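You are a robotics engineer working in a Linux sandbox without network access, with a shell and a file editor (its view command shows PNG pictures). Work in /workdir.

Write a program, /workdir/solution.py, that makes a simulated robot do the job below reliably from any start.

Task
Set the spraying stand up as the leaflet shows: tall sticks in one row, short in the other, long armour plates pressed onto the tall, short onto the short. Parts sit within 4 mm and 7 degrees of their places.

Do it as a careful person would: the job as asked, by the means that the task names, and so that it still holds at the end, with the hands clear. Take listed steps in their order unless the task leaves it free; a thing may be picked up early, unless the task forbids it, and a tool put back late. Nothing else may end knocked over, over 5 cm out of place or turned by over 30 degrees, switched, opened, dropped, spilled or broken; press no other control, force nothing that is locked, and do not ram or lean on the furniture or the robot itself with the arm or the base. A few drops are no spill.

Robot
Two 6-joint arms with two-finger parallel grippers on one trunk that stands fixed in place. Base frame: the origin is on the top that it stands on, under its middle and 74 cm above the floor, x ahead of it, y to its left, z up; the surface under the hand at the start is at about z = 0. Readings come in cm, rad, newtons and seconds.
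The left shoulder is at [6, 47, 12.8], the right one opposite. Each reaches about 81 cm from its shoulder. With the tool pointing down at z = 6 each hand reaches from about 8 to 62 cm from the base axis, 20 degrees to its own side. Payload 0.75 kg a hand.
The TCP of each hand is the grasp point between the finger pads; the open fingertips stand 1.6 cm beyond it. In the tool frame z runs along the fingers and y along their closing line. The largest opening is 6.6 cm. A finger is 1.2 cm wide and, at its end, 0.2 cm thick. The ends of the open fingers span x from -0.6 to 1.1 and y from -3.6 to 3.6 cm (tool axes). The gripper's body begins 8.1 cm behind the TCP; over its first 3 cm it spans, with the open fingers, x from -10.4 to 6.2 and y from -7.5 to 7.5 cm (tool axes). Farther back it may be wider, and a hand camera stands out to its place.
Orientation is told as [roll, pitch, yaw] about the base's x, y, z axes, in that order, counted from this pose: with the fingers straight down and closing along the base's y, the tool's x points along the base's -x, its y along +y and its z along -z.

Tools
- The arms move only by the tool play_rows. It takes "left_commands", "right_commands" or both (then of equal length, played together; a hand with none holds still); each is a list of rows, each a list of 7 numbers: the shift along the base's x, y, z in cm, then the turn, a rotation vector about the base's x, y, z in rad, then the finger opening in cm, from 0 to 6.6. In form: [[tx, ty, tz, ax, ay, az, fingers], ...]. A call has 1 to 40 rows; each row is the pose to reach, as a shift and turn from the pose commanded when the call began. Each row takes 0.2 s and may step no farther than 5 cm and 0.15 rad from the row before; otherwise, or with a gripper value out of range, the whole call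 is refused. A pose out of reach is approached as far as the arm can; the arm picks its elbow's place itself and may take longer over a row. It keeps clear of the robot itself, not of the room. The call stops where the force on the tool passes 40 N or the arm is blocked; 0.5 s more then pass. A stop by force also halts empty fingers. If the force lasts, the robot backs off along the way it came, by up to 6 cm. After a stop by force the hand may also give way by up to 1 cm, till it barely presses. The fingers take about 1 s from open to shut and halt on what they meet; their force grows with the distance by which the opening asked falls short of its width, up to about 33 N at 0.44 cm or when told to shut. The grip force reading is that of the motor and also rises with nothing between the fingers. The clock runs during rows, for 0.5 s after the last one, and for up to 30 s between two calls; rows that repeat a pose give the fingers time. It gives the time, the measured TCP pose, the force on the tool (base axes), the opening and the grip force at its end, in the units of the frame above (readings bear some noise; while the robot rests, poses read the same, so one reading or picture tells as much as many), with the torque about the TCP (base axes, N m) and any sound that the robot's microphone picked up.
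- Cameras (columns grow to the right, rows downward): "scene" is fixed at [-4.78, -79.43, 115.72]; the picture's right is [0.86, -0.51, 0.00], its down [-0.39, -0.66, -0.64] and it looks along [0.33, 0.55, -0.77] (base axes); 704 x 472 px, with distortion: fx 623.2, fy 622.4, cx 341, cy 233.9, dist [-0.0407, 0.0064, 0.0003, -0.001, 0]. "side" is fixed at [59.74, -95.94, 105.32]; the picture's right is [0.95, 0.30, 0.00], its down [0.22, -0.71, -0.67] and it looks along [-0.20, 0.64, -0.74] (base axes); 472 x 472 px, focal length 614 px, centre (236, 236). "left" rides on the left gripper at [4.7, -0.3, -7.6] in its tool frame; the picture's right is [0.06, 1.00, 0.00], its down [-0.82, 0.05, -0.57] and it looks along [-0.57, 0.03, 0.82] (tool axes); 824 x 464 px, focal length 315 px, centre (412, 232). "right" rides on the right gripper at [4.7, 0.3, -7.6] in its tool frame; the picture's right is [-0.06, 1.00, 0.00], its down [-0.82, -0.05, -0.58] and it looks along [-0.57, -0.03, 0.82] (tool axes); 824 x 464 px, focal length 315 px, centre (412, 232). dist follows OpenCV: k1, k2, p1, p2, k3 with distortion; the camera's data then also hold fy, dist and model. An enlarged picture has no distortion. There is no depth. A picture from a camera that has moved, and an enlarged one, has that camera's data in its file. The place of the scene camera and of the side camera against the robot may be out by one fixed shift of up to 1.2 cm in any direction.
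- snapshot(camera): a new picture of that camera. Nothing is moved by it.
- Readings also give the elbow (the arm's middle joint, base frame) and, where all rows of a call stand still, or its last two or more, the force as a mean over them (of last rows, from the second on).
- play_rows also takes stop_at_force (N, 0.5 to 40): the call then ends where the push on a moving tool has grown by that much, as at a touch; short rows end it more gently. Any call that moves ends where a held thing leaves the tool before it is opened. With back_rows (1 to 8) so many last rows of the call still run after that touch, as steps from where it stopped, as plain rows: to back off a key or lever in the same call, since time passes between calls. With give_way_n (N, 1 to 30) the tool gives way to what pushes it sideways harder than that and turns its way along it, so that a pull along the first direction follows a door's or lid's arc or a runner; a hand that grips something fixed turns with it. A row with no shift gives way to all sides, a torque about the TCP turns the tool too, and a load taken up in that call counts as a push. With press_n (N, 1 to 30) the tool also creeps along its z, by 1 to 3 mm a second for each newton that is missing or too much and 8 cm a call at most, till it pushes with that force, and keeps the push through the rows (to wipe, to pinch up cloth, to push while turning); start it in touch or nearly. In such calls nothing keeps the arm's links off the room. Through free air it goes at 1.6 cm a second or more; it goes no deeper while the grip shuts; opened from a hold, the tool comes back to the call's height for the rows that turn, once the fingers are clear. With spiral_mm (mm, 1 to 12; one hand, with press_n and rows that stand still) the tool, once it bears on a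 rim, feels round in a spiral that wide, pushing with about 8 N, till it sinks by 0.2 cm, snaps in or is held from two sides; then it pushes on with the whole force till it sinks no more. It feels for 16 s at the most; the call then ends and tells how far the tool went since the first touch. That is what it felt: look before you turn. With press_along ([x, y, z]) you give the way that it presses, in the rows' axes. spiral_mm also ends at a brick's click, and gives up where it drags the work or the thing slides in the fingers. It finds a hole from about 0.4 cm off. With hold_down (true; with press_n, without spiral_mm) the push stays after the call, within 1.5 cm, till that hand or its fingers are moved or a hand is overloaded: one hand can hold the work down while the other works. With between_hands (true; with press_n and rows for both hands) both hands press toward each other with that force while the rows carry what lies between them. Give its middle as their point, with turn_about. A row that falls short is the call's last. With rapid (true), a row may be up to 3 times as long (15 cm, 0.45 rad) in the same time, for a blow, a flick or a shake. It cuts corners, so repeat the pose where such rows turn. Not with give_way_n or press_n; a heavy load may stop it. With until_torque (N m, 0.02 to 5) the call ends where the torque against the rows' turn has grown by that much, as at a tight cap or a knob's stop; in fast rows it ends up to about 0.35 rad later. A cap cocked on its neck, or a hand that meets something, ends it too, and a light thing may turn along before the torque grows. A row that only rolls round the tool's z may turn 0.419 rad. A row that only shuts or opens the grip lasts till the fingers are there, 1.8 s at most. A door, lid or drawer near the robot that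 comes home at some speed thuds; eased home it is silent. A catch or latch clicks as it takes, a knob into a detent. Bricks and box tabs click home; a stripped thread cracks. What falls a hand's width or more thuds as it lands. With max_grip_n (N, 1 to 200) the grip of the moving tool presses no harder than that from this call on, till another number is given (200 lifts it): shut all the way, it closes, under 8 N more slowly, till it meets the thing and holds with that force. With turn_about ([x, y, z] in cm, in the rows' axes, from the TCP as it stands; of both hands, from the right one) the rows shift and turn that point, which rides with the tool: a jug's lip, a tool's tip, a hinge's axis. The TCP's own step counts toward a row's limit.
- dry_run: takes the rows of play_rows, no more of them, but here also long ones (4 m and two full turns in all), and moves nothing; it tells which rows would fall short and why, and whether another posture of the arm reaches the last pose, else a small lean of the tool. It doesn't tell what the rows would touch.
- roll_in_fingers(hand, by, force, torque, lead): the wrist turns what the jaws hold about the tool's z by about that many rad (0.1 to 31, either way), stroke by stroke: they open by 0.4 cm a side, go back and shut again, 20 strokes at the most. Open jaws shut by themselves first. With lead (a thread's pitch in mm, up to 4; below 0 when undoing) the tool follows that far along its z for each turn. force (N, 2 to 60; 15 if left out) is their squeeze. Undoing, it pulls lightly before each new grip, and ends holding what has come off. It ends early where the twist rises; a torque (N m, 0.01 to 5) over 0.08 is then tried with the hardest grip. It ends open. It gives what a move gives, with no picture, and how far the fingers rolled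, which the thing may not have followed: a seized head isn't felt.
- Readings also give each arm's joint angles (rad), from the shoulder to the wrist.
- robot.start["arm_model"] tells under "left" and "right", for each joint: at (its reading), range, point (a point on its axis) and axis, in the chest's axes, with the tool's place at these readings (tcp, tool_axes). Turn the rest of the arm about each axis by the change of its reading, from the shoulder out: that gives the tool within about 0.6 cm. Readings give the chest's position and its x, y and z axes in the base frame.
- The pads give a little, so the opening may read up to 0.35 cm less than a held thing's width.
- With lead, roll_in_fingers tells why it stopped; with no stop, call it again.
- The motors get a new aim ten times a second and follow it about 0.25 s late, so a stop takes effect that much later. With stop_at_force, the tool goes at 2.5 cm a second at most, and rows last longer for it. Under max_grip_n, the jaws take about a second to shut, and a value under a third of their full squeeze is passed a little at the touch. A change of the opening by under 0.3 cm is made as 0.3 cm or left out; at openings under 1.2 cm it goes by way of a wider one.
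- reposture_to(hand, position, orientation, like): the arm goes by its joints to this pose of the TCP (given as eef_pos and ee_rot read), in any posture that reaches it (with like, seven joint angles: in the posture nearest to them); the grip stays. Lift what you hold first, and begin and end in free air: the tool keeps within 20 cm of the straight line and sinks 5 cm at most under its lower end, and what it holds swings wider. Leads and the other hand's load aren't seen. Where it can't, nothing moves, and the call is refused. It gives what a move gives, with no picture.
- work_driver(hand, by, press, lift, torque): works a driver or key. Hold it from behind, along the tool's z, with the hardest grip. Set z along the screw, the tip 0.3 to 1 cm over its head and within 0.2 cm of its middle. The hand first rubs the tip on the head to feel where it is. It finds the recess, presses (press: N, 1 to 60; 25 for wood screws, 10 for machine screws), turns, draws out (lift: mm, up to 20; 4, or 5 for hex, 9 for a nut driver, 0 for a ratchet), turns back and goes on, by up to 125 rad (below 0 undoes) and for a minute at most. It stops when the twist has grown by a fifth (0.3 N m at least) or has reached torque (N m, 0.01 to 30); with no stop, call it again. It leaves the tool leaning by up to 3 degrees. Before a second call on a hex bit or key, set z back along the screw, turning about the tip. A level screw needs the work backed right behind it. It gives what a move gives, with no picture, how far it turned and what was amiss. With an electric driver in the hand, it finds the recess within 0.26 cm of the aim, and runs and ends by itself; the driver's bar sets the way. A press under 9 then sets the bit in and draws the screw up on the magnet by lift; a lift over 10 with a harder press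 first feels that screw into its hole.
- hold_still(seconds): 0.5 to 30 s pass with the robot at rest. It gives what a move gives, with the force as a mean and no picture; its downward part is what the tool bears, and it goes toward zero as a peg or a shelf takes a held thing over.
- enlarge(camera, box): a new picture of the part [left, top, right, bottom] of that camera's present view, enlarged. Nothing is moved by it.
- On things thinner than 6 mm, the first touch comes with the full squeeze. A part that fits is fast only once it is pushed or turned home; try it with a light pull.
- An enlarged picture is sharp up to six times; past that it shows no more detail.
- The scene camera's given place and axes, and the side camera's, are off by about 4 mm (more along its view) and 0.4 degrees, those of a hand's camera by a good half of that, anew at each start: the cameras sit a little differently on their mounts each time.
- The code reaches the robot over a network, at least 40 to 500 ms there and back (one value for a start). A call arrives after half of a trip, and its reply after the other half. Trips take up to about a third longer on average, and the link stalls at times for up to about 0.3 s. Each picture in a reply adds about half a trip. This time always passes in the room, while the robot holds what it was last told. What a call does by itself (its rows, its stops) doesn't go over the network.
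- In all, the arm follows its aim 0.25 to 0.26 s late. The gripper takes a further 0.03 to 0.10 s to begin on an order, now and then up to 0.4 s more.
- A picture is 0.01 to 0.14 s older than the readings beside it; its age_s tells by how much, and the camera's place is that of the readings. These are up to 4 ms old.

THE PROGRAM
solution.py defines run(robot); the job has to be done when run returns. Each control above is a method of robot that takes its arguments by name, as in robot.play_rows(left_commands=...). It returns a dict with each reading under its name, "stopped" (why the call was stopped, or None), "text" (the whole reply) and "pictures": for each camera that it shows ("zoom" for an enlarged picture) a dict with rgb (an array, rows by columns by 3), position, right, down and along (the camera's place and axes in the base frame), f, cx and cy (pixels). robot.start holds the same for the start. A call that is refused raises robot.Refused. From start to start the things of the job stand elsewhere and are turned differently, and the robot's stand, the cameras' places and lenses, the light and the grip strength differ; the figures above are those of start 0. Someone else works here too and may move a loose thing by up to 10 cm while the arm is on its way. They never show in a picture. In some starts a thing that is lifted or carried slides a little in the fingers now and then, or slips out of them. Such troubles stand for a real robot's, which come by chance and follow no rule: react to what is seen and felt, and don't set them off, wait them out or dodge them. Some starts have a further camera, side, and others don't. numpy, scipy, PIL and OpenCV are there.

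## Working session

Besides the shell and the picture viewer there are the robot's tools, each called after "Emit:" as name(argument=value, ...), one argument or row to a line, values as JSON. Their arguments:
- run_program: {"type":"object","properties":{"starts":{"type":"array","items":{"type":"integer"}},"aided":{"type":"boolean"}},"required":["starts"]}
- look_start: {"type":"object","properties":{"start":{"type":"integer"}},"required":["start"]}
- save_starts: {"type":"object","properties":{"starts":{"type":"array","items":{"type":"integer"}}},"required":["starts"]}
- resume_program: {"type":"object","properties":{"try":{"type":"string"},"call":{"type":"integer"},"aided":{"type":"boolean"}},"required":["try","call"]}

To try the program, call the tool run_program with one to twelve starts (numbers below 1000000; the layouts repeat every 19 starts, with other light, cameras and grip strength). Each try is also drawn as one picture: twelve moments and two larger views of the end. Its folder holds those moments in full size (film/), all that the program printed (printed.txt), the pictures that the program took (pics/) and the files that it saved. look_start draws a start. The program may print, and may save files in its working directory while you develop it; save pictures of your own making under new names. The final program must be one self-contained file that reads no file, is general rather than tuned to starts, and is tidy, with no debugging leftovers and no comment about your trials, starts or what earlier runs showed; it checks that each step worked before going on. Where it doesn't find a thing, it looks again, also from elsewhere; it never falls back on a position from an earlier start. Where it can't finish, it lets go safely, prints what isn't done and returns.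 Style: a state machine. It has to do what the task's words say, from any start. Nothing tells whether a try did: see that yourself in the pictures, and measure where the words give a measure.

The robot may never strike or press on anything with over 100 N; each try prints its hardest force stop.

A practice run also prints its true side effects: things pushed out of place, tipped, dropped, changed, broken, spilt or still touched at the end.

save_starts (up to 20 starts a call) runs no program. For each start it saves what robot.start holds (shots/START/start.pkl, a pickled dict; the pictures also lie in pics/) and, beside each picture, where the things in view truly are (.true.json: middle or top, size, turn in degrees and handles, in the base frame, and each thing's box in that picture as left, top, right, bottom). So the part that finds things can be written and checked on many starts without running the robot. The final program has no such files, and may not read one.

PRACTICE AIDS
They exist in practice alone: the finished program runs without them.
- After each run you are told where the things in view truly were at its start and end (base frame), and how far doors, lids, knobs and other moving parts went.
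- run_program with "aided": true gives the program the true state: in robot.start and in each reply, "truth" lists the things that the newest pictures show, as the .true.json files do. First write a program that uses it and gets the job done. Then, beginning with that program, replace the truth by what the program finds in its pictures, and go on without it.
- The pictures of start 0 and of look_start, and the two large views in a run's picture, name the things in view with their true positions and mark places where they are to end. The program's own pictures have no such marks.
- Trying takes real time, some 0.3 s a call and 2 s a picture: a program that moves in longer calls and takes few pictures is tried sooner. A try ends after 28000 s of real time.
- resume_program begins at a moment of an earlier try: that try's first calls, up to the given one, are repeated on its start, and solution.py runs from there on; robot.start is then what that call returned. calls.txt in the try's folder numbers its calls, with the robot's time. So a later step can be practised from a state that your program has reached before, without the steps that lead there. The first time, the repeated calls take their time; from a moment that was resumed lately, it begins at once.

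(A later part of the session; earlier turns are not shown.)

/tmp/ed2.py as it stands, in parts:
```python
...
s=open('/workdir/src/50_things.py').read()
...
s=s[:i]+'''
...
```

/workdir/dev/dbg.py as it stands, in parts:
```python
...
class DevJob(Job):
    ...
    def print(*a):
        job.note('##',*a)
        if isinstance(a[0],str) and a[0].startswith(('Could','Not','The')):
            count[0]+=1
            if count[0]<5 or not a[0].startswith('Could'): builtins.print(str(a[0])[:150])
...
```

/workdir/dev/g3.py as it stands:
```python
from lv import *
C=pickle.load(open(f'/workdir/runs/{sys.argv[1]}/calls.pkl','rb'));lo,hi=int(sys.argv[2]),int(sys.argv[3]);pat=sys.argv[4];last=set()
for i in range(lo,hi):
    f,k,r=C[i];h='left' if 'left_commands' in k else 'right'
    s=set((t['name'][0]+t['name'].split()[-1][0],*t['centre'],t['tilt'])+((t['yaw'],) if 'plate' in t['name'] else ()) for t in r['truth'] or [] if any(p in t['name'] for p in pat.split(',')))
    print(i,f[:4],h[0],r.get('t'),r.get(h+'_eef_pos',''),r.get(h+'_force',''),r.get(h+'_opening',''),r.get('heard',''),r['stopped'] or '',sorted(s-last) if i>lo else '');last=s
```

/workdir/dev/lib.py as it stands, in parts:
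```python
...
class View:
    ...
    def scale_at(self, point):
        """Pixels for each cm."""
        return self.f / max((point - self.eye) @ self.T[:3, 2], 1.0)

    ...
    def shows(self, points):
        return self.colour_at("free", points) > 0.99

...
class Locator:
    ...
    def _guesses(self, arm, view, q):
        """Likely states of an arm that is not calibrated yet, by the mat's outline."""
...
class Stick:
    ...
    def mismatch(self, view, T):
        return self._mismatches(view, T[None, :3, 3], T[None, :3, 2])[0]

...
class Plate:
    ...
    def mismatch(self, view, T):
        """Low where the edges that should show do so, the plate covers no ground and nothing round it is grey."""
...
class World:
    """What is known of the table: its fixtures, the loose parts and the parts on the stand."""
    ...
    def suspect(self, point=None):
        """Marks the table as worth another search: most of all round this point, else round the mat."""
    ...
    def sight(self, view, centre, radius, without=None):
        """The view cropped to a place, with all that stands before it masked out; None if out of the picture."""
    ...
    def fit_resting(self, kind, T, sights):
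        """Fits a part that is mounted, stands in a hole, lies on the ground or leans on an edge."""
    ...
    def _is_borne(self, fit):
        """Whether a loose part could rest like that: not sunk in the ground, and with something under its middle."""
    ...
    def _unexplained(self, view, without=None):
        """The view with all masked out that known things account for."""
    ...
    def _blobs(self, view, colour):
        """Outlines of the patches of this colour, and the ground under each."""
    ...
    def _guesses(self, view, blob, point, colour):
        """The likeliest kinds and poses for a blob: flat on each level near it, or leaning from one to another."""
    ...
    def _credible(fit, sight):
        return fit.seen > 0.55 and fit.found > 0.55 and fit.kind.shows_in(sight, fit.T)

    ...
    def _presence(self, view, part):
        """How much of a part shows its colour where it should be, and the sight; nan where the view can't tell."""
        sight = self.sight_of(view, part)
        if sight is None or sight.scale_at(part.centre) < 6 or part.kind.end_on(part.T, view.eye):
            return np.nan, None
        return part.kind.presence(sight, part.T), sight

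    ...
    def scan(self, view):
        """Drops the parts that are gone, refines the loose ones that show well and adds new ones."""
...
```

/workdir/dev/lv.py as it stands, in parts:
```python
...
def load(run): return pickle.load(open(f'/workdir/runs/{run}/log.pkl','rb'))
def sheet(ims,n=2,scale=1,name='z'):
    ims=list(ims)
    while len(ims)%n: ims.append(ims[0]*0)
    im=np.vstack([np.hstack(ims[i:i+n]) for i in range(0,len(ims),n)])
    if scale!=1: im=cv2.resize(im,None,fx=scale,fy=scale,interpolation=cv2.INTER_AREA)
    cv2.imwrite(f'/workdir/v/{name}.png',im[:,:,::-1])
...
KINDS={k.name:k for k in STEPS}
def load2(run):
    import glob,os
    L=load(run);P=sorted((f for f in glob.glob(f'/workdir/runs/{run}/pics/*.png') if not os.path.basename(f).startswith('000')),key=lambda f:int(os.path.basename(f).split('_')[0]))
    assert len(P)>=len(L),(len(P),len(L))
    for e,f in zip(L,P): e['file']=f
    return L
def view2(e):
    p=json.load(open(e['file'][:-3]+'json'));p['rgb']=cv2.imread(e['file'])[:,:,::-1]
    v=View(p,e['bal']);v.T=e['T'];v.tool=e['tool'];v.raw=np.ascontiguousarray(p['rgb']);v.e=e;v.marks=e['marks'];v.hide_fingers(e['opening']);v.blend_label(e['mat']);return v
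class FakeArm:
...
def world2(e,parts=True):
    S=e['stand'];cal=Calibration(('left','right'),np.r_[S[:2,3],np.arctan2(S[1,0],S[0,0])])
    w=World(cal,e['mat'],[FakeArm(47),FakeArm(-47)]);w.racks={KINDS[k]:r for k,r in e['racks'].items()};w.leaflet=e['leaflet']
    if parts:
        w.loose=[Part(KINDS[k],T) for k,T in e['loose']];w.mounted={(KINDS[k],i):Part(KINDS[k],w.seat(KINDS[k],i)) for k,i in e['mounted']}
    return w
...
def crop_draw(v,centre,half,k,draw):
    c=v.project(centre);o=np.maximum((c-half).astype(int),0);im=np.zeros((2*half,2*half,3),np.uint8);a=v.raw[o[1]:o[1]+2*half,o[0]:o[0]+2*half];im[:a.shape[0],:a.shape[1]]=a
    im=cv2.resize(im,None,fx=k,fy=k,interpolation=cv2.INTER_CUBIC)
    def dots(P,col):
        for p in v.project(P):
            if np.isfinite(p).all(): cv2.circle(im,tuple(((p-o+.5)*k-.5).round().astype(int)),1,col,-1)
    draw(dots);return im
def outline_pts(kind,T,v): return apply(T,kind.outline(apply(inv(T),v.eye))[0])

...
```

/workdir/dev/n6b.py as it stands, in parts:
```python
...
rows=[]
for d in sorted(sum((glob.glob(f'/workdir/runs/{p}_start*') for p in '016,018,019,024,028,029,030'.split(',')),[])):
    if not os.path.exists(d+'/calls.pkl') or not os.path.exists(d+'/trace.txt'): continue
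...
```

```bash
cd /workdir/dev; python3 - <<'EOF'
from lv import *
L=load2('031_start94');ims=[]
c=np.array([13.3,5.8,0.7])
for i,e in enumerate(L):
    p=json.load(open(e['file'][:-3]+'json'));T=e['T'];l=(c-T[:3,3])@T[:3,:3]
    if l[2]<3 or abs(l[0]/l[2])>1.3 or abs(l[1]/l[2])>0.73: continue
    v=view2(e)
    if v.scale_at(c)<6: continue
    print(i,e['state'],round(v.scale_at(c),1),v.shows(c),end='; ')
    def draw(dots):
        for k,T in L[min(i+1,len(L)-1)]['loose']:
            if np.linalg.norm(T[:3,3]-c)<4: dots(outline_pts(KINDS[k],T,v),(255,0,0))
    im=crop_draw(v,c,45,3,draw);cv2.putText(im,f"{i} {v.scale_at(c):.0f}",(5,20),0,0.6,(255,255,255),2);ims.append(im)
sheet(ims[:15],5)
EOF
```

```text
0 ORIENT 6.8 False; 2 ORIENT 9.8 False; 3 ORIENT 13.2 True; 6 ORIENT 6.3 True; 8 ORIENT 9.9 False; 9 ORIENT 10.5 True; 12 SEARCH 11.8 True; 13 SEARCH 13.3 True; 14 SEARCH 7.3 False; 15 SEARCH 9.9 False; 21 SEARCH 14.7 True; 57 APPROACH 18.5 True; 58 GRIP 20.9 True; 59 CARRY 19.4 True; 67 CHECK 21.2 True; 71 ALIGN 11.0 True; 72 ALIGN 11.4 True; 73 CHECK 10.5 True; 74 APPROACH 10.5 False; 75 GRIP 11.5 False; 76 CARRY 11.1 False; 77 ALIGN 16.6 True; 78 CHECK 15.2 True; 79 APPROACH 23.2 True; 80 GRIP 28.3 True; 81 CARRY 24.6 True; 82 ALIGN 12.4 True; 83 ALIGN 13.4 True; 84 ALIGN 13.4 True; 85 CHECK 11.9 True; 86 RECOVER 12.0 True; 89 SEARCH 11.6 False; 91 SEARCH 9.3 False; 93 SEARCH 14.6 True; 96 SEARCH 13.3 True; 99 SEARCH 8.2 True; 104 SEARCH 12.3 True; 105 SEARCH 6.9 False; 106 SEARCH 15.0 True; 110 SEARCH 7.7 True; 112 SEARCH 9.5 False; 
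```

View /workdir/v/z.png

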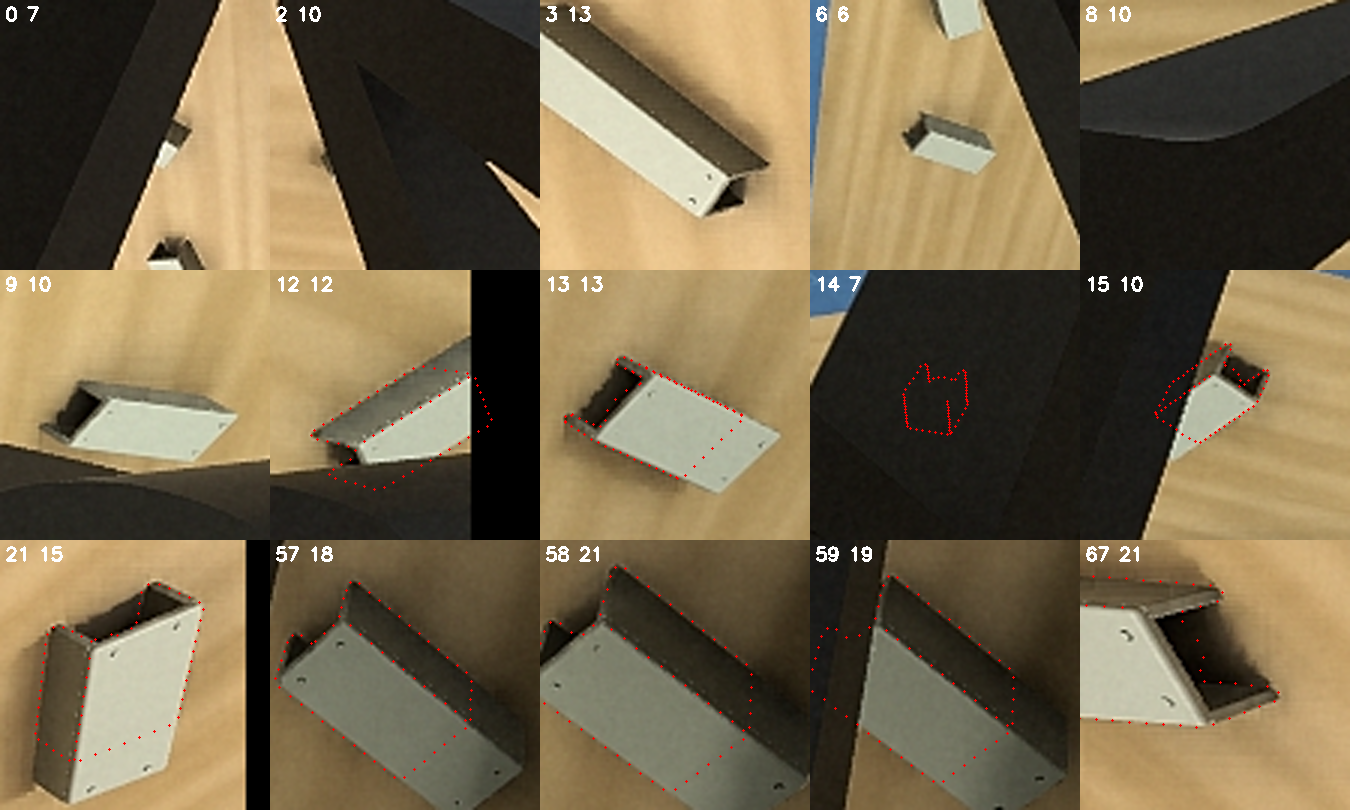

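```bash
cd /workdir/dev; cat > r3.py <<'EOF'
from lv import *
L=load2('031_start94');c=np.array([13.3,5.8,0.7])
def show(w,guesses,sights):
    fits=[w.fit_resting(k,T,sights) for k,T in guesses]
    for f in fits: print('   ',f.kind.name,f.T[:3,3],f.T[2,:3],'seen %.2f found %.2f'%(f.seen,f.found),[round(f.kind.mismatch(s,f.T),2) for s in sights],w._credible(f,sights[0]),w._is_borne(f))
for i in (9,12,13,21,57):
    e=L[i];v=view2(e);w=world2(L[12] if i<12 else e);w.loose=[p for p in w.loose if np.linalg.norm(p.centre-c)>3]
    rest=w._unexplained(v)
    for blob,point in w._blobs(rest,'grey'):
        if np.linalg.norm(point-c)<3:
            g=w._guesses(rest,blob,point,'grey');print(i,'blob',point,len(g),'area',cv2.contourArea(blob.astype(np.float32))/v.scale_at(point)**2)
            show(w,g,[w.sight(v,point,3.0)])
EOF
python3 r3.py
```

```text
9 blob [12.92  6.58  0.6 ] 8 area 8.450402380651392
    short plate [13.17  6.08  0.9 ] [0. 1. 0.] seen 0.79 found 0.52 [np.float64(0.51)] False True
    short plate [13.1   6.05  0.9 ] [-0.   -1.   -0.01] seen 0.89 found 0.54 [np.float64(0.29)] False True
    short plate [12.66  6.7   0.65] [0. 0. 1.] seen 0.76 found 0.75 [np.float64(0.08)] True True
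    short plate [12.82  6.57  0.65] [ 0.  0. -1.] seen 0.68 found 0.47 [np.float64(0.39)] False True
    short plate [13.91  5.66  1.5 ] [-1. -0. -0.] seen 0.63 found 0.47 [np.float64(0.41)] False True
    short plate [13.85  5.72  1.5 ] [ 1. -0.  0.] seen 0.67 found 0.32 [np.float64(0.53)] False True
    long plate [13.23  6.36  0.65] [-0. -0.  1.] seen 0.68 found 0.95 [np.float64(-0.23)] True True
    long plate [13.21  6.38  0.65] [-0.  0. -1.] seen 0.73 found 0.59 [np.float64(0.28)] True True
12 blob [13.42  6.    0.6 ] 6 area 7.816904142381086
    short plate [13.37  5.78  0.65] [-0. -0.  1.] seen 0.60 found 0.18 [np.float64(0.59)] False True
    short plate [13.35  5.82  0.65] [ 0.  0. -1.] seen 0.65 found 0.21 [np.float64(0.57)] False True
    short plate [13.5   5.26  0.9 ] [0. 1. 0.] seen 0.65 found 0.17 [np.float64(0.67)] False True
    short plate [13.38  5.55  0.9 ] [-0. -1.  0.] seen 0.58 found 0.23 [np.float64(0.33)] False True
    short plate [13.66  4.68  0.65] [0. 0. 1.] seen 0.87 found 0.31 [np.float64(1.17)] False True
    short plate [13.39  4.29  0.65] [ 0. -0. -1.] seen 0.94 found 0.20 [np.float64(1.88)] False True
13 blob [12.81  6.59  0.6 ] 8 area 8.101544782042133
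    short plate [13.7   6.07  1.5 ] [-1.   -0.01 -0.  ] seen 1.00 found 0.67 [np.float64(0.22)] False True
    short plate [13.54  6.17  1.5 ] [ 1.   -0.01 -0.  ] seen 1.00 found 0.71 [np.float64(0.08)] False True
    long plate [13.21  6.37  0.64] [-0.01 -0.01  1.  ] seen 1.00 found 1.00 [np.float64(-0.4)] True True
    long plate [13.12  6.43  0.64] [-0.    0.01 -1.  ] seen 1.00 found 0.81 [np.float64(0.12)] True True
    short plate [12.69  6.69  0.65] [ 0.   -0.01  1.  ] seen 1.00 found 0.75 [np.float64(-0.02)] True True
    short plate [12.8   6.63  0.65] [ 0.    0.01 -1.  ] seen 1.00 found 0.74 [np.float64(0.17)] True True
    short plate [13.18  6.37  0.9 ] [-0.  1.  0.] seen 1.00 found 0.55 [np.float64(0.33)] False True
    short plate [13.16  6.34  0.9 ] [-0. -1.  0.] seen 1.00 found 0.44 [np.float64(0.3)] False True
21 blob [12.85  6.1   0.6 ] 8 area 8.84217279260172
    long plate [13.22  6.34  0.64] [-0.01 -0.    1.  ] seen 1.00 found 0.96 [np.float64(-0.04)] True True
    long plate [13.23  6.34  0.64] [-0.  0. -1.] seen 1.00 found 0.78 [np.float64(0.48)] True True
    long plate [13.22  6.34  0.64] [-0.01 -0.    1.  ] seen 1.00 found 0.96 [np.float64(-0.04)] True True
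    long plate [13.23  6.34  0.64] [-0.  0. -1.] seen 1.00 found 0.76 [np.float64(0.49)] True True
    long plate [13.97  6.44  0.9 ] [-0.  1. -0.] seen 1.00 found 0.40 [np.float64(0.9)] False True
    long plate [13.84  6.3   0.9 ] [-0.01 -1.    0.  ] seen 1.00 found 0.52 [np.float64(0.92)] False True
    long plate [13.63  6.32  0.91] [-0.   -1.   -0.01] seen 1.00 found 0.69 [np.float64(0.85)] False True
    long plate [13.62  6.35  0.91] [0. 1. 0.] seen 1.00 found 0.56 [np.float64(0.63)] False True
57 blob [13.3   6.76  0.6 ] 4 area 6.9423664730285655
    long plate [13.22  6.37  0.63] [-0.  0.  1.] seen 0.85 found 0.87 [np.float64(-0.36)] True True
    long plate [13.19  6.37  0.64] [-0.  0. -1.] seen 0.88 found 0.63 [np.float64(0.02)] True True
    long plate [13.43  6.    0.91] [-0.    1.   -0.01] seen 0.85 found 0.68 [np.float64(0.25)] False True
    long plate [13.43  6.    0.91] [-0. -1.  0.] seen 0.90 found 0.56 [np.float64(0.01)] False True
```

```bash
cd /workdir/dev; cat > r4.py <<'EOF'
from lv import *
L=load2('031_start94');c=np.array([13.3,5.8,0.7])
w=world2(L[12]);w.loose=[p for p in w.loose if isinstance(p.kind,Stick)];w.suspect()
old=World._best_fit
def bf(s,g,sights):
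    f=old(s,g,sights)
    if np.linalg.norm(f.T[:3,3]-c)<3: print('   best',len(g),[k.name[0] for k,T in g],f.kind.name,f.T[:3,3],'seen %.2f found %.2f'%(f.seen,f.found),[round(x.scale_at(c),1) for x in sights],s._credible(f,sights[0]))
    return f
World._best_fit=bf
for i in list(range(14))+[21,57,58,59,67,79,80]:
    print(i,end=' ');v=view2(L[i]);w.scan(v)
    p=[p for p in w.loose if np.linalg.norm(p.centre-c)<3]
    print([(q.kind.name,round(q.best_scale,1),w._presence(v,q)[0]) for q in p])
EOF
python3 r4.py
```

```text
0 []
1 []
2 []
3    best 8 ['s', 's', 's', 's', 's', 's', 'l', 'l'] short plate [13.8   6.02  0.65] seen 1.00 found 0.77 [np.float64(13.2)] True
[('short plate', np.float64(13.1), np.float32(1.0))]
4 [('short plate', np.float64(13.1), nan)]
5 [('short plate', np.float64(13.1), nan)]
6    best 5 ['s', 's', 's', 's', 's'] short plate [13.82  6.01  0.65] seen 1.00 found 0.79 [np.float64(6.3), np.float64(13.2)] True
   best 4 ['s', 's', 'l', 'l'] short plate [13.38  4.47  1.5 ] seen 0.77 found 0.30 [np.float64(6.3)] False
[('short plate', np.float64(13.1), np.float32(1.0))]
7 [('short plate', np.float64(13.1), nan)]
8 [('short plate', np.float64(13.1), nan)]
9    best 4 ['s', 's', 'l', 'l'] short plate [13.8   5.28  1.5 ] seen 0.54 found 0.41 [np.float64(10.5)] False
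[('short plate', np.float64(13.1), np.float32(1.0))]
10 [('short plate', np.float64(13.1), nan)]
11 [('short plate', np.float64(13.1), nan)]
12 [('short plate', np.float64(13.1), np.float32(0.80183005))]
13    best 4 ['s', 's', 'l', 'l'] short plate [13.69  6.05  1.5 ] seen 0.50 found 0.44 [np.float64(13.3)] False
[('short plate', np.float64(13.1), np.float32(1.0))]
21    best 4 ['s', 's', 'l', 'l'] short plate [14.22  7.17  1.5 ] seen 0.69 found 0.34 [np.float64(14.7)] False
[('short plate', np.float64(13.1), np.float32(1.0))]
57    best 4 ['s', 's', 'l', 'l'] short plate [12.25  5.43  1.5 ] seen 0.70 found 0.27 [np.float64(18.5)] False
[('short plate', np.float64(13.1), np.float32(1.0))]
58    best 5 ['s', 'l', 'l', 'l', 'l'] long plate [13.23  6.36  0.65] seen 0.83 found 0.90 [np.float64(20.9), np.float64(6.3), np.float64(13.2)] True
[('long plate', np.float64(20.6), np.float32(1.0))]
59 [('long plate', np.float64(20.6), np.float32(0.8666667))]
67 [('long plate', np.float64(20.6), nan)]
79 [('long plate', np.float64(20.6), nan)]
80 [('long plate', np.float64(20.6), nan)]
```

```bash
cd /workdir/runs; awk 'NR>=40 && NR<=150' 031_start95/trace.txt | grep -v '^APPROACH>GRIP\|^GRIP>CARRY\|^CARRY>ALIGN\|^RELEASE>CHECK' | sed 's/ t [^ ]* cpu [^ ]*//' | cut -c1-150
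```

```text
CHECK>CHOOSE call 174-175 look 50 [-0.   -0.01 -0.02  0.09  0.23 -0.21]True
CHOOSE>APPROACH call 175-175 look 50 right long plate [35.37  5.17  1.44] up[-0.  0.  1.] w1.8 -> 2 cost 4.0 z[ 0.48 -0.13 -0.87]
ALIGN>PRESS call 185-191 look 55 
PRESS>RELEASE call 191-208 look 55 
CHECK>CHOOSE call 210-211 look 56 [ 0.02 -0.03  0.03  0.16  0.33 -0.3 ]True
CHOOSE>APPROACH call 211-211 look 56 left long plate [26.16 24.19  1.43] up[-0.   -0.01  1.  ] w1.8 -> [27.68  0.64  1.45] cost 4.8 z[ 0.01  0.   -1. 
ALIGN>SET_DOWN call 222-223 look 60 
SET_DOWN>RELEASE call 223-226 look 60 
CHECK>CHOOSE call 228-229 look 61 
CHOOSE>APPROACH call 229-229 look 61 right long plate [27.73  0.71  1.43] up[ 0. -0.  1.] w1.8 -> 0 cost 2.7 z[ 0.  0. -1.]
ALIGN>PRESS call 240-250 look 67 
## Could not press a plate onto its stick: the long plate does not go onto its pin
PRESS>RECOVER call 250-262 look 68 
RECOVER>CARRY call 262-268 look 68 
ALIGN>PRESS call 270-277 look 71 
## Could not press a plate onto its stick: the long plate does not go onto its pin
PRESS>RECOVER call 277-292 look 72 
RECOVER>CARRY call 292-298 look 72 
## Could not line the part up just above its place: the long plate does not come over its place
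ALIGN>RECOVER call 300-316 look 77 
RECOVER>CARRY call 316-321 look 77 
ALIGN>PRESS call 323-327 look 80 
PRESS>RELEASE call 327-338 look 80 
CHECK>CHOOSE call 340-341 look 81 [-0.   -0.05  0.01 -1.92 -0.02 -2.94]True
CHOOSE>SEARCH call 341-341 look 81 
SEARCH>CHOOSE call 341-343 look 82 [0, 0, 0, 0]
CHOOSE>APPROACH call 343-343 look 82 right tall stick [ 38.93 -17.86   3.8 ] up[-1. -0.  0.] w1.2 -> 0 cost 10.1 z[ 0.48  0.15 -0.87]
ALIGN>INSERT call 356-362 look 88 
INSERT>RELEASE call 362-366 look 89 
CHECK>CHOOSE call 368-369 look 90 [ 0.    0.12 -0.02  0.19  0.03  0.67]False
CHOOSE>APPROACH call 369-369 look 90 left long plate [49.33 31.84  1.03] up[0.03 0.55 0.83] w4.4 -> [27.68  0.64  1.45] cost 5.9 z[-0.17 -0.41 -0.9 ]
ALIGN>SET_DOWN call 380-381 look 94 
SET_DOWN>RELEASE call 381-385 look 94 
CHECK>CHOOSE call 387-388 look 95 
CHOOSE>APPROACH call 388-388 look 95 right long plate [27.63  0.66  1.43] up[0. 0. 1.] w1.8 -> 0 cost 2.7 z[-0.  0. -1.]
ALIGN>PRESS call 399-405 look 100 
PRESS>RELEASE call 405-425 look 100 
CHECK>CHOOSE call 427-428 look 101 [-0.03 -0.   -0.02  0.11  0.16  0.42]True
CHOOSE>APPROACH call 428-428 look 101 right short stick [ 43.5  -43.7    4.63] up[-0.  0.  1.] w1.2 -> 7 cost 2.3 z[ 0.26  0.   -0.97]
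ALIGN>INSERT call 440-446 look 107 
INSERT>RELEASE call 446-451 look 108 
CHECK>CHOOSE call 453-454 look 109 [ 0.    0.02  0.01 -0.11 -0.11  1.1 ]False
CHOOSE>APPROACH call 454-454 look 109 right short stick [ 43.58 -38.68   4.63] up[-0.  0.  1.] w1.2 -> 6 cost 2.4 z[ 0.18  0.18 -0.97]
ALIGN>INSERT call 466-472 look 115 
INSERT>RELEASE call 472-477 look 116 
CHECK>CHOOSE call 479-480 look 117 [-0.01  0.03  0.01 -0.26 -0.1   1.02]False
CHOOSE>APPROACH call 480-480 look 117 right short stick [ 43.67 -33.65   4.63] up[-0. -0.  1.] w1.2 -> 5 cost 2.3 z[ 0.18  0.18 -0.97]
ALIGN>INSERT call 494-502 look 123 
INSERT>RELEASE call 502-505 look 124 
CHECK>CHOOSE call 507-508 look 125 [ 0.02 -0.02  0.01 -0.18 -0.    0.98]False
CHOOSE>APPROACH call 508-508 look 125 right short stick [ 43.74 -28.64   4.64] up[ 0. -0.  1.] w1.2 -> 4 cost 2.2 z[ 0.23  0.13 -0.97]
ALIGN>INSERT call 522-532 look 132 
INSERT>RELEASE call 532-538 look 133 
CHECK>CHOOSE call 540-541 look 134 [-0.05  0.04  0.01 -0.16 -0.09  1.05]False
CHOOSE>APPROACH call 541-541 look 134 left short plate [23.2  -5.95  1.42] up[0.01 0.   1.  ] w1.8 -> 7 cost 3.2 z[ 0.03 -0.25 -0.97]
ALIGN>PRESS call 555-561 look 139 
PRESS>RELEASE call 561-572 look 139 
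CHECK>CHOOSE call 574-575 look 140 [-0.15  0.04 -0.17 -0.01 -2.25  0.42]True
CHOOSE>APPROACH call 575-575 look 140 right short stick [42.34 -4.92  3.81] up[-1.  0. -0.] w1.2 -> [24.59 -4.31  1.4 ] cost 21.2 z[ 0.57  0.3  -0.77]
CARRY>LAY_ASIDE call 586-587 look 143 
LAY_ASIDE>CHOOSE call 587-594 look 145 
```

```bash
cd /workdir/runs; awk 'NR>150' 031_start95/trace.txt | grep -v '^APPROACH>GRIP\|^GRIP>CARRY\|^CARRY>ALIGN\|^RELEASE>CHECK\|^ALIGN>' | sed 's/ t [^ ]* cpu [^ ]*//' | cut -c1-150; cd ../dev; python3 g3.py 031_start95 190 197 tall,long | cut -c1-330;  python3 g3.py 031_start95 503 507 stick,long | cut -c1-400
```

```text
CHOOSE>APPROACH call 594-594 look 145 left short stick [27.35  5.38  1.4 ] up[-1. -0. -0.] w1.2 -> 6 cost 6.6 z[-0.43 -0.25 -0.87]
INSERT>RELEASE call 615-620 look 152 
CHECK>CHOOSE call 622-623 look 153 [ 0.02 -0.28 -0.05 -0.12  0.09  1.23]False
CHOOSE>APPROACH call 623-623 look 153 right short plate [ 27.18 -32.07   1.45] up[ 0.   -0.01  1.  ] w1.8 -> 6 cost 2.9 z[ 0.01 -0.   -1.  ]
PRESS>RELEASE call 641-654 look 158 
CHECK>CHOOSE call 656-657 look 159 [-0.02  0.02 -0.07  0.11  0.97  0.37]True
CHOOSE>APPROACH call 657-657 look 159 right short plate [ 38.46 -24.08   1.47] up[-0.  0.  1.] w1.8 -> 5 cost 2.8 z[-0. -0. -1.]
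PRESS>RELEASE call 672-686 look 164 
CHECK>CHOOSE call 688-689 look 165 [ 0.03  0.02 -0.06  0.35  1.15  6.92]True
CHOOSE>TURN call 689-689 look 165 
TURN>CHECK call 689-699 look 166 
CHECK>CHOOSE call 699-700 look 167 [-0.02 -0.02 -0.05 -0.26 -0.01 -1.  ]True
CHOOSE>APPROACH call 700-700 look 167 right short plate [ 45.64 -47.98   1.43] up[ 0.   -0.01  1.  ] w1.8 -> 4 cost 3.0 z[ 0.    0.01 -1.  ]
PRESS>RELEASE call 720-735 look 172 
CHECK>CHOOSE call 737-738 look 173 [-0.04  0.02 -0.02  0.05  0.93 -0.24]True
CHOOSE>INSPECT call 738-738 look 173 
INSPECT>CHOOSE call 738-740 look 174 
CHOOSE>TURN call 740-740 look 174 
TURN>CHECK call 740-750 look 175 
CHECK>CHOOSE call 750-751 look 176 [-0.07 -0.    0.04  0.17  0.89 -1.02]True
CHOOSE>APPROACH call 751-751 look 176 left long plate [37.7  13.25  1.7 ] up[-0. -1.  0.] w4.4 -> [27.68  0.64  1.45] cost 8.9 z[ 0.   -0.5  -0.87]
SET_DOWN>RELEASE call 773-778 look 184 
CHECK>CHOOSE call 780-781 look 185 
CHOOSE>APPROACH call 781-781 look 185 right tall stick [27.58  5.18  1.4 ] up[-1.  0.  0.] w1.2 -> [ 24.37 -16.81   1.4 ] cost 9.8 z[-0. -0. -1.]
SET_DOWN>RELEASE call 796-800 look 189 
CHECK>CHOOSE call 802-803 look 190 
CHOOSE>APPROACH call 803-803 look 190 left tall stick [ 24.55 -16.83   1.41] up[-1. -0.  0.] w1.2 -> 3 cost 5.9 z[ 0.3  -0.53 -0.79]
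INSERT>RELEASE call 821-826 look 196 
CHECK>CHOOSE call 828-829 look 197 [-0.03 -0.02  0.03  0.35 -0.26  1.16]False
CHOOSE>SEARCH call 829-829 look 197 
SEARCH>CHOOSE call 829-831 look 198 [0, 0, 0, 0]
CHOOSE>THUMB call 831-831 look 198 
## Could not press a stiff plate home with the shut fingers: the right arm was stopped: stopped in row 3 (right hand): the force on the tool passed it
THUMB>RECOVER call 831-846 look 199 
RECOVER>CHOOSE call 846-849 look 200 
CHOOSE>THUMB call 849-849 look 200 
THUMB>CHECK call 849-866 look 201 
CHECK>CHOOSE call 866-867 look 202 [ 0.01 -0.04 -0.01 -0.05 -0.72 74.6 ]False
CHOOSE>THUMB call 867-867 look 202 
THUMB>CHECK call 867-884 look 203 
CHECK>CHOOSE call 884-885 look 204 [-0.01 -0.03 -0.02  0.01 -0.51 74.7 ]False
CHOOSE>THUMB call 885-885 look 204 
THUMB>CHECK call 885-901 look 205 
CHECK>CHOOSE call 901-902 look 206 [ 0.   -0.06 -0.   -0.05 -0.68 74.64]False
CHOOSE>TURN call 902-902 look 206 
TURN>CHECK call 902-912 look 207 
CHECK>CHOOSE call 912-913 look 208 [-0.02  0.01  0.02 -0.51 -0.68 54.45]False
CHOOSE>INSPECT call 913-913 look 208 
INSPECT>CHOOSE call 913-916 look 209 
CHOOSE>INSPECT call 916-916 look 209 
INSPECT>FINISH call 916-916 look 209 
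## Not done: long plate 4
FINISH>FINISH call 916-917 look 209 
190 snap r None      
191 play r 336.2 [44.16, -8.19, 13.38] [2.5, 0.3, 2.6] 1.7   [('lp', 44.1, -7.5, 12.0, 0, 90.0)]
192 play r 337.6 [44.18, -8.17, 13.04] [1.3, 0.0, 3.2] 1.7   [('lp', 44.2, -7.5, 11.7, 1, 90.0)]
193 play r 338.9 [44.27, -8.06, 12.67] [3.4, 2.1, 5.5] 1.7   [('lp', 44.3, -7.3, 11.3, 2, 90.0), ('lp', 44.4, -1.9, 11.2, 1, 94.0), ('ts', 44.1, -12.8, 6.5, 3), ('ts', 44.2, -7.3, 6.5, 1), ('ts', 44.3, -18.2, 6.4, 2), ('ts', 44.3, -1.9, 6.5, 1)]
194 play r 340.8 [44.37, -8.06, 12.9] [3.6, 1.3, -1.3] 1.7   [('lp', 25.6, 23.4, 1.5, 0, 119.0), ('lp', 44.1, -1.9, 11.2, 1, 102.0), ('lp', 44.4, -7.3, 11.5, 1, 89.0), ('ts', 39.1, -18.3, 3.9, 88), ('ts', 44.1, -1.9, 6.5, 1), ('ts', 44.2, -12.7, 6.5, 0)]
195 play r 342.1 [44.17, -8.01, 12.93] [-2.0, -0.4, -3.6] 1.7   [('lp', 44.1, -1.9, 11.2, 0, 102.0), ('lp', 44.2, -7.3, 11.6, 1, 89.0), ('ts', 44.1, -1.9, 6.5, 0), ('ts', 44.2, -7.3, 6.5, 0)]
196 play r 343.3 [44.08, -8.04, 13.1] [-0.9, 0.9, -5.2] 1.7   [('lp', 44.1, -7.3, 11.7, 1, 90.0)]
503 snap r None      
504 play r 835.9 [38.74, -12.89, 6.49] [3.4, 4.3, 7.1] 1.02   [('ss', 38.6, -12.7, 5.1, 3)]
505 play r 838.4 [38.73, -12.9, 6.49] [-0.9, -1.1, -0.8] 2.75   [('lp', 44.2, -18.1, 11.2, 0, -90.0), ('lp', 44.2, -7.3, 11.2, 0, 100.0), ('lp', 44.3, -1.9, 11.2, 0, 96.0), ('ss', 38.8, -12.7, 5.0, 0), ('ss', 38.8, -1.9, 5.0, 0), ('ss', 42.1, -5.3, 3.8, 90), ('ts', 44.2, -18.1, 6.5, 0), ('ts', 44.2, -7.3, 6.5, 0), ('ts', 44.2, -1.9, 6.5, 0)]
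506 play r 840.7 [37.28, -13.58, 10.51] [0.4, 1.2, -3.9] 2.75   [('lp', 44.2, -1.9, 11.2, 0, 96.0)]
```

```bash
cd /workdir/dev; python3 g3.py 031_start95 550 575 long,tall | cut -c1-300 | grep -v '\[\]$'; echo; python3 g3.py 031_start95 689 752 long,tall | cut -c1-300 | grep -v '\[\]$'
```

```text
550 play l 910.4 [22.16, -7.98, 2.57] [-0.5, 0.8, 1.0] 3.3   

689 play r 1153.4 [38.96, -12.94, 14.46] [3.9, 3.1, -1.9] 3.26   
747 play r 1250.7 [44.2, -7.55, 12.18] [-7.4, -7.5, 1.1] 1.7   [('lp', 44.2, -7.4, 11.2, 1, 89.0), ('ts', 44.2, -7.3, 6.5, 1)]
748 play r 1253.5 [44.08, -7.65, 12.22] [-6.4, -6.6, -2.9] 3.3   [('lp', 44.1, -7.3, 11.2, 0, 89.0), ('ts', 44.1, -7.3, 6.5, 0)]
```

```bash
cd /workdir/dev; python3 - <<'EOF'
from lv import *
C=pickle.load(open('/workdir/runs/031_start95/calls.pkl','rb'));last=None
for i in range(505,790):
    T=C[i][2].get('truth') or []
    s=sorted((t['name'][0]+t['name'].split()[-1][0],*t['centre'],t['tilt']) for t in T if ('long' in t['name'] or 'tall' in t['name']) and t['centre'][1]>-4)
    if s!=last: print(i,C[i][0][:4],s)
    last=s
EOF
python3 g3.py 031_start95 558 574 long,tall,stick | cut -c1-300
```

```text
505 play [('lp', 44.3, -1.9, 11.2, 0), ('ts', 44.2, -1.9, 6.5, 0)]
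506 play [('lp', 44.2, -1.9, 11.2, 0), ('ts', 44.2, -1.9, 6.5, 0)]
587 play [('lp', 37.3, 12.7, 1.7, 88), ('ts', 37.5, 8.0, 1.5, 88)]
761 play [('lp', 37.2, 12.7, 4.9, 87), ('ts', 37.4, 8.0, 4.6, 87)]
762 snap [('lp', 37.2, 12.6, 4.9, 87), ('ts', 37.4, 7.9, 4.7, 87)]
763 play [('lp', 33.0, 7.8, 7.8, 48), ('ts', 30.4, 5.5, 4.6, 48)]
764 play [('lp', 29.3, -1.4, 9.6, 25), ('ts', 27.3, -1.0, 5.3, 26)]
766 snap [('lp', 29.3, -1.4, 9.5, 25), ('ts', 27.3, -1.0, 5.3, 26)]
767 play [('lp', 30.1, 3.0, 2.6, 119), ('ts', 32.4, -0.4, 4.9, 119)]
768 play [('lp', 29.2, 2.7, 1.9, 108), ('ts', 29.4, 7.2, 3.4, 108)]
770 snap [('lp', 29.2, 2.7, 1.9, 108), ('ts', 29.3, 7.2, 3.3, 108)]
771 play [('lp', 23.9, -1.6, 3.2, 89), ('ts', 24.0, 3.1, 3.1, 89)]
773 play [('lp', 27.5, -0.1, 2.3, 89), ('ts', 27.4, 4.6, 2.2, 89)]
774 play [('lp', 27.5, -0.3, 1.9, 89), ('ts', 27.4, 4.4, 1.8, 89)]
777 play [('lp', 27.4, -0.2, 1.8, 90), ('ts', 27.3, 4.5, 1.8, 90)]
778 play [('lp', 27.4, -0.2, 1.7, 88), ('ts', 27.3, 4.5, 1.5, 88)]
558 play l 924.6 [38.33, -2.93, 10.93] [0.6, 0.5, 1.7] 1.7   
559 play l 925.9 [38.41, -2.92, 10.44] [3.7, -4.3, 3.2] 1.7   []
560 snap r None      []
561 play l 927.7 [38.37, -2.87, 9.86] [3.1, -5.0, 2.2] 1.7   []
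562 play l 929.3 [38.28, -2.73, 9.27] [-1.9, 4.1, 1.2] 1.7   [('ss', 38.8, -1.8, 5.0, 2)]
563 play l 930.6 [38.25, -2.65, 9.4] [-5.0, 5.5, -1.9] 1.7   [('ss', 38.8, -1.8, 5.0, 3)]
564 play l 932.3 [38.38, -2.92, 10.11] [-0.7, 1.7, 0.3] 1.7   [('ss', 38.8, -1.9, 5.0, 0)]
565 play l 933.6 [38.46, -3.03, 10.64] [-7.6, 10.3, -2.7] 1.7   []
566 play l 935.3 [38.38, -2.95, 10.06] [2.8, -4.1, 1.6] 1.7   []
567 play l 937.0 [38.34, -2.85, 9.72] [1.8, -3.2, 2.9] 1.7   []
568 play l 938.2 [38.34, -2.85, 9.27] [5.2, -5.8, 4.5] 1.7   [('ss', 38.8, -1.9, 5.0, 1)]
569 play l 939.5 [38.29, -2.87, 9.22] [0.3, 1.1, 9.5] 1.7   [('ss', 38.8, -1.9, 4.9, 0)]
570 play l 940.8 [38.31, -2.88, 9.11] [3.5, -5.0, 16.6] 1.7 snap  []
571 play l 942.1 [38.3, -2.87, 9.14] [-7.5, 10.9, -2.8] 1.7   [('ss', 38.8, -1.9, 5.0, 0)]
572 play l 943.6 [38.35, -2.83, 9.13] [-5.6, 7.5, -1.3] 3.3   [('ss', 42.1, -5.3, 3.8, 90)]
573 play l 945.9 [38.36, -1.79, 13.13] [-0.7, 0.2, -5.4] 3.3   []
```

```bash
cd /workdir/dev; python3 g3.py 031_start95 575 591 long,stick | cut -c1-300; grep -n -A5 'call 575-575' ../runs/031_start95/trace.txt | cut -c1-200; python3 - <<'EOF'
from lv import *
L=load2('031_start95')
sheet([view2(L[i]).raw for i in (140,141,142,143)],2,0.75)
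EOF
```

```text
575 play l 953.9 [31.99, 47.09, 25.67] [5.3, -0.3, 4.0] 3.3   
576 play r 959.0 [37.34, -8.44, 8.35] [-2.4, -3.5, 2.1] 1.95   []
577 snap r None      []
578 play r 961.3 [38.97, -7.34, 6.68] [-3.1, -5.2, 1.1] 1.95   []
579 snap r None      []
580 play r 964.1 [40.49, -6.83, 5.05] [-3.9, -6.3, 2.4] 1.95   []
581 play r 965.4 [40.34, -6.55, 5.05] [-5.1, -5.9, 2.8] 1.95   []
582 play r 966.7 [40.43, -6.54, 5.1] [-1.3, -2.1, 1.7] 1.95   []
583 play r 968.0 [40.4, -6.63, 5.06] [-3.8, -6.2, 0.7] 1.95   []
584 play r 969.5 [40.45, -6.6, 5.1] [-2.8, -2.9, 2.1] 1.02   [('ss', 42.2, -5.4, 3.8, 90)]
585 play r 972.5 [40.49, -6.49, 7.92] [-0.2, 2.5, -3.9] 1.02   [('ss', 42.2, -5.2, 6.7, 90)]
586 snap r None      []
587 play r 979.1 [25.28, 2.77, 7.63] [-0.4, -3.2, 1.6] 1.02 thud, thud  [('lp', 37.3, 12.7, 1.7, 88, 3.0), ('ss', 27.0, 4.2, 6.7, 79), ('ts', 37.5, 8.0, 1.5, 88)]
588 snap r None      []
589 play r 981.9 [25.3, 3.1, 4.77] [-1.4, -4.6, 1.5] 1.02   [('ss', 27.1, 4.5, 3.8, 80)]
590 play r 983.2 [25.24, 3.24, 4.52] [-1.0, -6.1, 2.5] 1.02   [('ss', 27.0, 4.6, 3.5, 80)]
146:CHOOSE>APPROACH call 575-575 look 140 t None cpu 2.4 right short stick [42.34 -4.92  3.81] up[-1.  0. -0.] w1.2 -> [24.59 -4.31  1.4 ] cost 21.2 z[ 0.57  0.3  -0.77]
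147-APPROACH>GRIP call 575-578 look 141 t None cpu 0.6 
148-GRIP>CARRY call 578-586 look 142 t 972.5 cpu 0.3 
149-CARRY>LAY_ASIDE call 586-587 look 143 t None cpu 0.2 
150-LAY_ASIDE>CHOOSE call 587-594 look 145 t None cpu 2.0 
151-CHOOSE>APPROACH call 594-594 look 145 t None cpu 0.6 left short stick [27.35  5.38  1.4 ] up[-1. -0. -0.] w1.2 -> 6 cost 6.6 z[-0.43 -0.25 -0.87]
```

View /workdir/v/z.png

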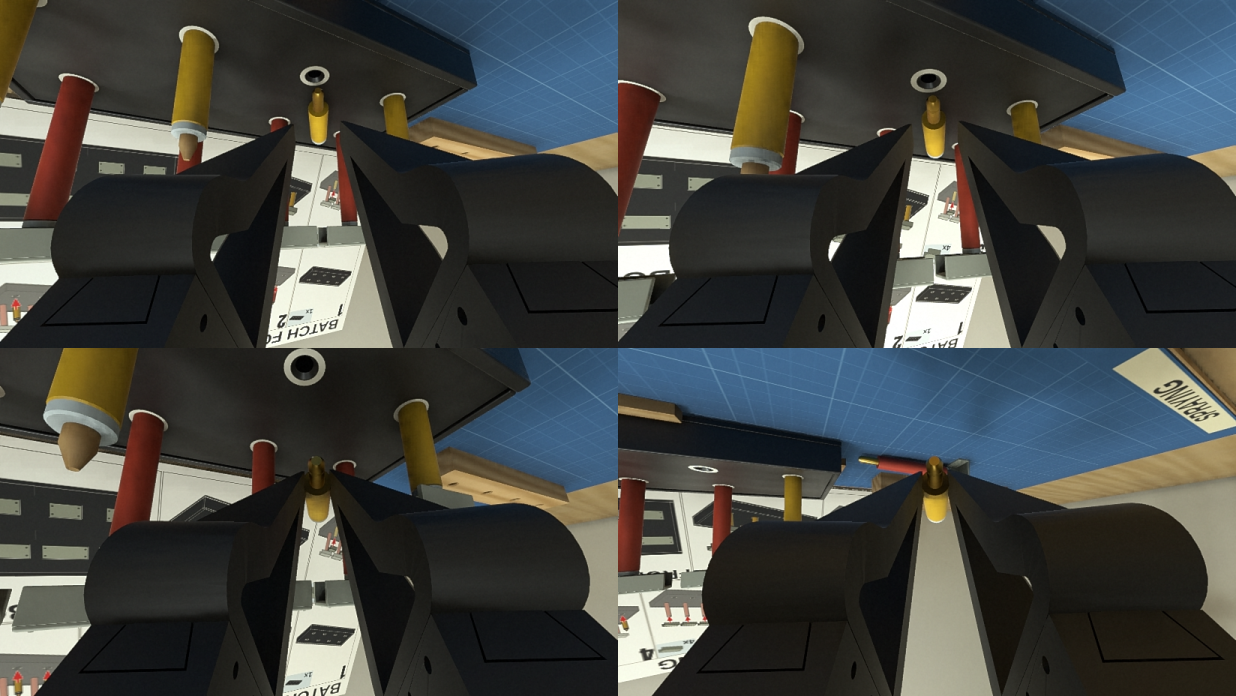

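```bash
cd /workdir/dev; sed -i "s/016,018,019,024,028,029,030'/016,018,019,024,028,029,030,031'/" n6b.py; python3 n6b.py | tail -5; python3 - <<'EOF'
import pickle,collections
R=pickle.load(open('/workdir/v/n6.pkl','rb'))
R=[r for r in R if not r['touched']]
for p in '016,018,019,024,028,029,030,031'.split(','):
    Q=[r for r in R if p in r['run'][:4]];print(p,sum(r['J']>3 for r in Q),len(Q),{k:(sum(r['J']>3 for r in Q if r['kind']==k),sum(r['kind']==k for r in Q)) for k in 'ls'})
EOF
python3 g6.py 016,018,019,024,028,029,030 | grep -v PRESS
```

```text
touched {0: (37, 508), 1: (0, 28)}
spun {False: (31, 452), True: (6, 56)}
dz {0.0: (18, 353), 0.1: (8, 53), 0.2: (1, 13), 0.3: (0, 6), 0.4: (3, 14), 0.5: (1, 9), 0.6: (0, 4)}
tilt {0: (0, 52), 1: (9, 125), 2: (9, 146), 3: (13, 121), 4: (0, 7), 6: (0, 1)}
F {-6: (0, 3), -3: (5, 23), 0: (6, 83), 3: (10, 146), 6: (8, 129), 9: (1, 60), 12: (1, 8)}
016 2 38 {'l': (2, 23), 's': (0, 15)}
018 4 89 {'l': (1, 46), 's': (3, 43)}
019 3 30 {'l': (2, 22), 's': (1, 8)}
024 1 39 {'l': (1, 39), 's': (0, 0)}
028 4 89 {'l': (0, 48), 's': (4, 41)}
029 6 52 {'l': (5, 35), 's': (1, 17)}
030 10 86 {'l': (6, 44), 's': (4, 42)}
031 7 85 {'l': (6, 45), 's': (1, 40)}
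018_start29 341 ('RELEASE', 0) r tcp in stand [-3.4  3.9  6.6] F [3.5, 7.2, 2.6] J [ 0  0  0  1 25] 
018_start33 396 ('RELEASE', 1) r tcp in stand [-4.  -0.   8.2] F [5.4, 10.0, -1.3] J [ 0  0  0  0  0 24  0] 
019_start37 1133 ('FINISH', 0) r tcp in stand [ -7.7 -48.   24.3] F [6.4, 0.1, 2.6] J [41  0  1  8  2 42  1] 
019_start39 119 None l tcp in stand [ 2.3  7.3 12.5] F [-8.7, 9.4, -2.7] J [28 60 15] 
019_start39 120 None l tcp in stand [ 2.4  7.3 12.5] F [-7.7, 9.1, -2.6] J [ 7 22] 
019_start39 122 ('RECOVER', 0) l tcp in stand [ 2.4  7.2 12.5] F [-0.1, -0.6, 1.1] J [ 16 163] 
019_start41 154 None l tcp in stand [ 2.2  2.5 14.7] F [0.1, -0.7, 0.9] J [128] thud, thud
019_start41 155 None l tcp in stand [ 2.2  2.5 14.6] F [0.1, 0.2, 0.8] J [14] 
019_start48 314 None r tcp in stand [-3.7  7.6  9.6] F [-3.1, -6.4, -0.1] J [ 0  0  4 17] 
019_start48 397 ('RELEASE', 0) r tcp in stand [-3.9 -3.3  5.9] F [-0.3, -1.4, 1.7] J [  2   2  10   1 129   9] 
019_start51 131 None l tcp in stand [ 2.3  7.2 12.8] F [-5.9, 7.2, -1.9] J [18] 
029_start66 144 ('RELEASE', 0) l tcp in stand [ 2.2 -2.9  9.6] F [-0.2, 0.9, 1.1] J [82 53] 
029_start66 270 ('RELEASE', 0) l tcp in stand [1.4 2.1 9.3] F [0.0, -2.5, -3.1] J [70 92] 
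029_start66 271 ('RELEASE', 1) l tcp in stand [-2.7  2.4 12. ] F [2.0, -6.0, -4.1] J [58  9] 
029_start67 398 ('RELEASE', 0) r tcp in stand [-3.4  7.7  7.2] F [0.3, 2.0, 3.5] J [ 0 23  3  0] 
029_start67 418 ('RELEASE', 0) r tcp in stand [-3.2  2.9  7.2] F [-1.5, -3.3, 0.7] J [ 1  2  1  1 62] 
029_start67 442 ('RELEASE', 0) r tcp in stand [-3.4 -2.7  7. ] F [-0.6, -1.4, 1.5] J [  3   0   1   0 140  55] 
029_start67 443 ('RELEASE', 1) r tcp in stand [-5.  -3.3 11.1] F [0.8, 3.5, -2.9] J [28  0  0  0 61 23] 
029_start67 1060 ('SEARCH', 0) r tcp in stand [-8.3 -2.9 17.5] F [-7.7, -13.6, -5.6] J [ 3  0  1  0 58 47] thud
029_start67 1115 ('CARRY', 1) l tcp in stand [-20.4  21.1  28.1] F [0.0, -0.8, -0.3] J [  5   6  14  35 161] 
029_start68 377 ('RELEASE', 0) r tcp in stand [-2.8  2.4  6.8] F [-2.5, -7.1, -1.3] J [ 1  1  0  2 95] 
029_start68 378 ('RELEASE', 1) r tcp in stand [-4.7  2.6 11.2] F [0.4, 0.9, -4.3] J [ 1  0  0  0 43] 
029_start68 406 ('RELEASE', 0) r tcp in stand [-2.6 -3.1  6.7] F [-3.8, -7.1, -1.7] J [ 6  7  1 11 57 49] 
029_start68 407 ('RELEASE', 1) r tcp in stand [-3.8 -3.5 11. ] F [3.0, 5.7, -1.9] J [ 1 21 11  0] 
029_start68 431 ('RELEASE', 0) l tcp in stand [-3.5  7.9  6.3] F [0.3, 0.5, 1.0] J [ 0  0  1  0 58] 
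029_start70 426 ('RELEASE', 0) r tcp in stand [-2.9  1.9  6.6] F [-0.6, -0.9, -1.3] J [11  4  1 31] 
029_start70 592 ('RELEASE', 0) r tcp in stand [-2.5  1.8  6.5] F [2.2, 4.8, 1.1] J [ 3 11  3 57] 
029_start70 630 ('GRIP', 2) r tcp in stand [0.1 4.5 5.7] F [-2.6, -5.9, 10.2] J [ 0  0  1  8  1 14] 
029_start71 343 ('RELEASE', 1) r tcp in stand [-3.5 -3.2 10.2] F [0.0, 0.4, -3.9] J [  8   1   1   8 100] 
029_start72 100 ('RELEASE', 0) l tcp in stand [2.  2.8 9.9] F [1.8, -3.7, 2.7] J [118] 
029_start72 101 ('RELEASE', 1) l tcp in stand [ 0.7  4.3 13.9] F [6.3, -9.3, -2.4] J [84] 
029_start74 105 ('RELEASE', 0) l tcp in stand [3.  3.3 9.4] F [-5.8, 8.0, -0.3] J [91 45] 
029_start74 106 ('RELEASE', 1) l tcp in stand [ 1.9  6.  13.1] F [9.8, -12.3, 1.3] J [128] 
029_start74 108 ('APPROACH', 0) l tcp in stand [ 0.9 36.  13.9] F [0.4, -0.4, 2.3] J [14] 
029_start75 443 ('RELEASE', 0) r tcp in stand [-4.5 -1.4  6.5] F [0.6, 1.6, 1.9] J [ 0  0  0  0  4 14] 
029_start75 1126 ('SEARCH', 0) r tcp in stand [-6.6 -8.4 14.1] F [-7.1, -8.4, -2.8] J [ 1  0  1  0  1 39  0] 
029_start75 1504 ('APPROACH', 0) r tcp in stand [-3.4 -1.9  9.4] F [0.3, 2.0, 2.8] J [ 1  6  1  1  0 16] 
029_start75 1506 ('SEARCH', 0) r tcp in stand [-8.1 -5.5 18.8] F [-2.3, -3.4, -0.2] J [ 1  7  0  1 24  1] 
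029_start75 1565 ('RELEASE', 0) l tcp in stand [ -5.7 -10.2   6.8] F [0.3, -0.5, -1.2] J [ 2  1  0  1 30] 
```

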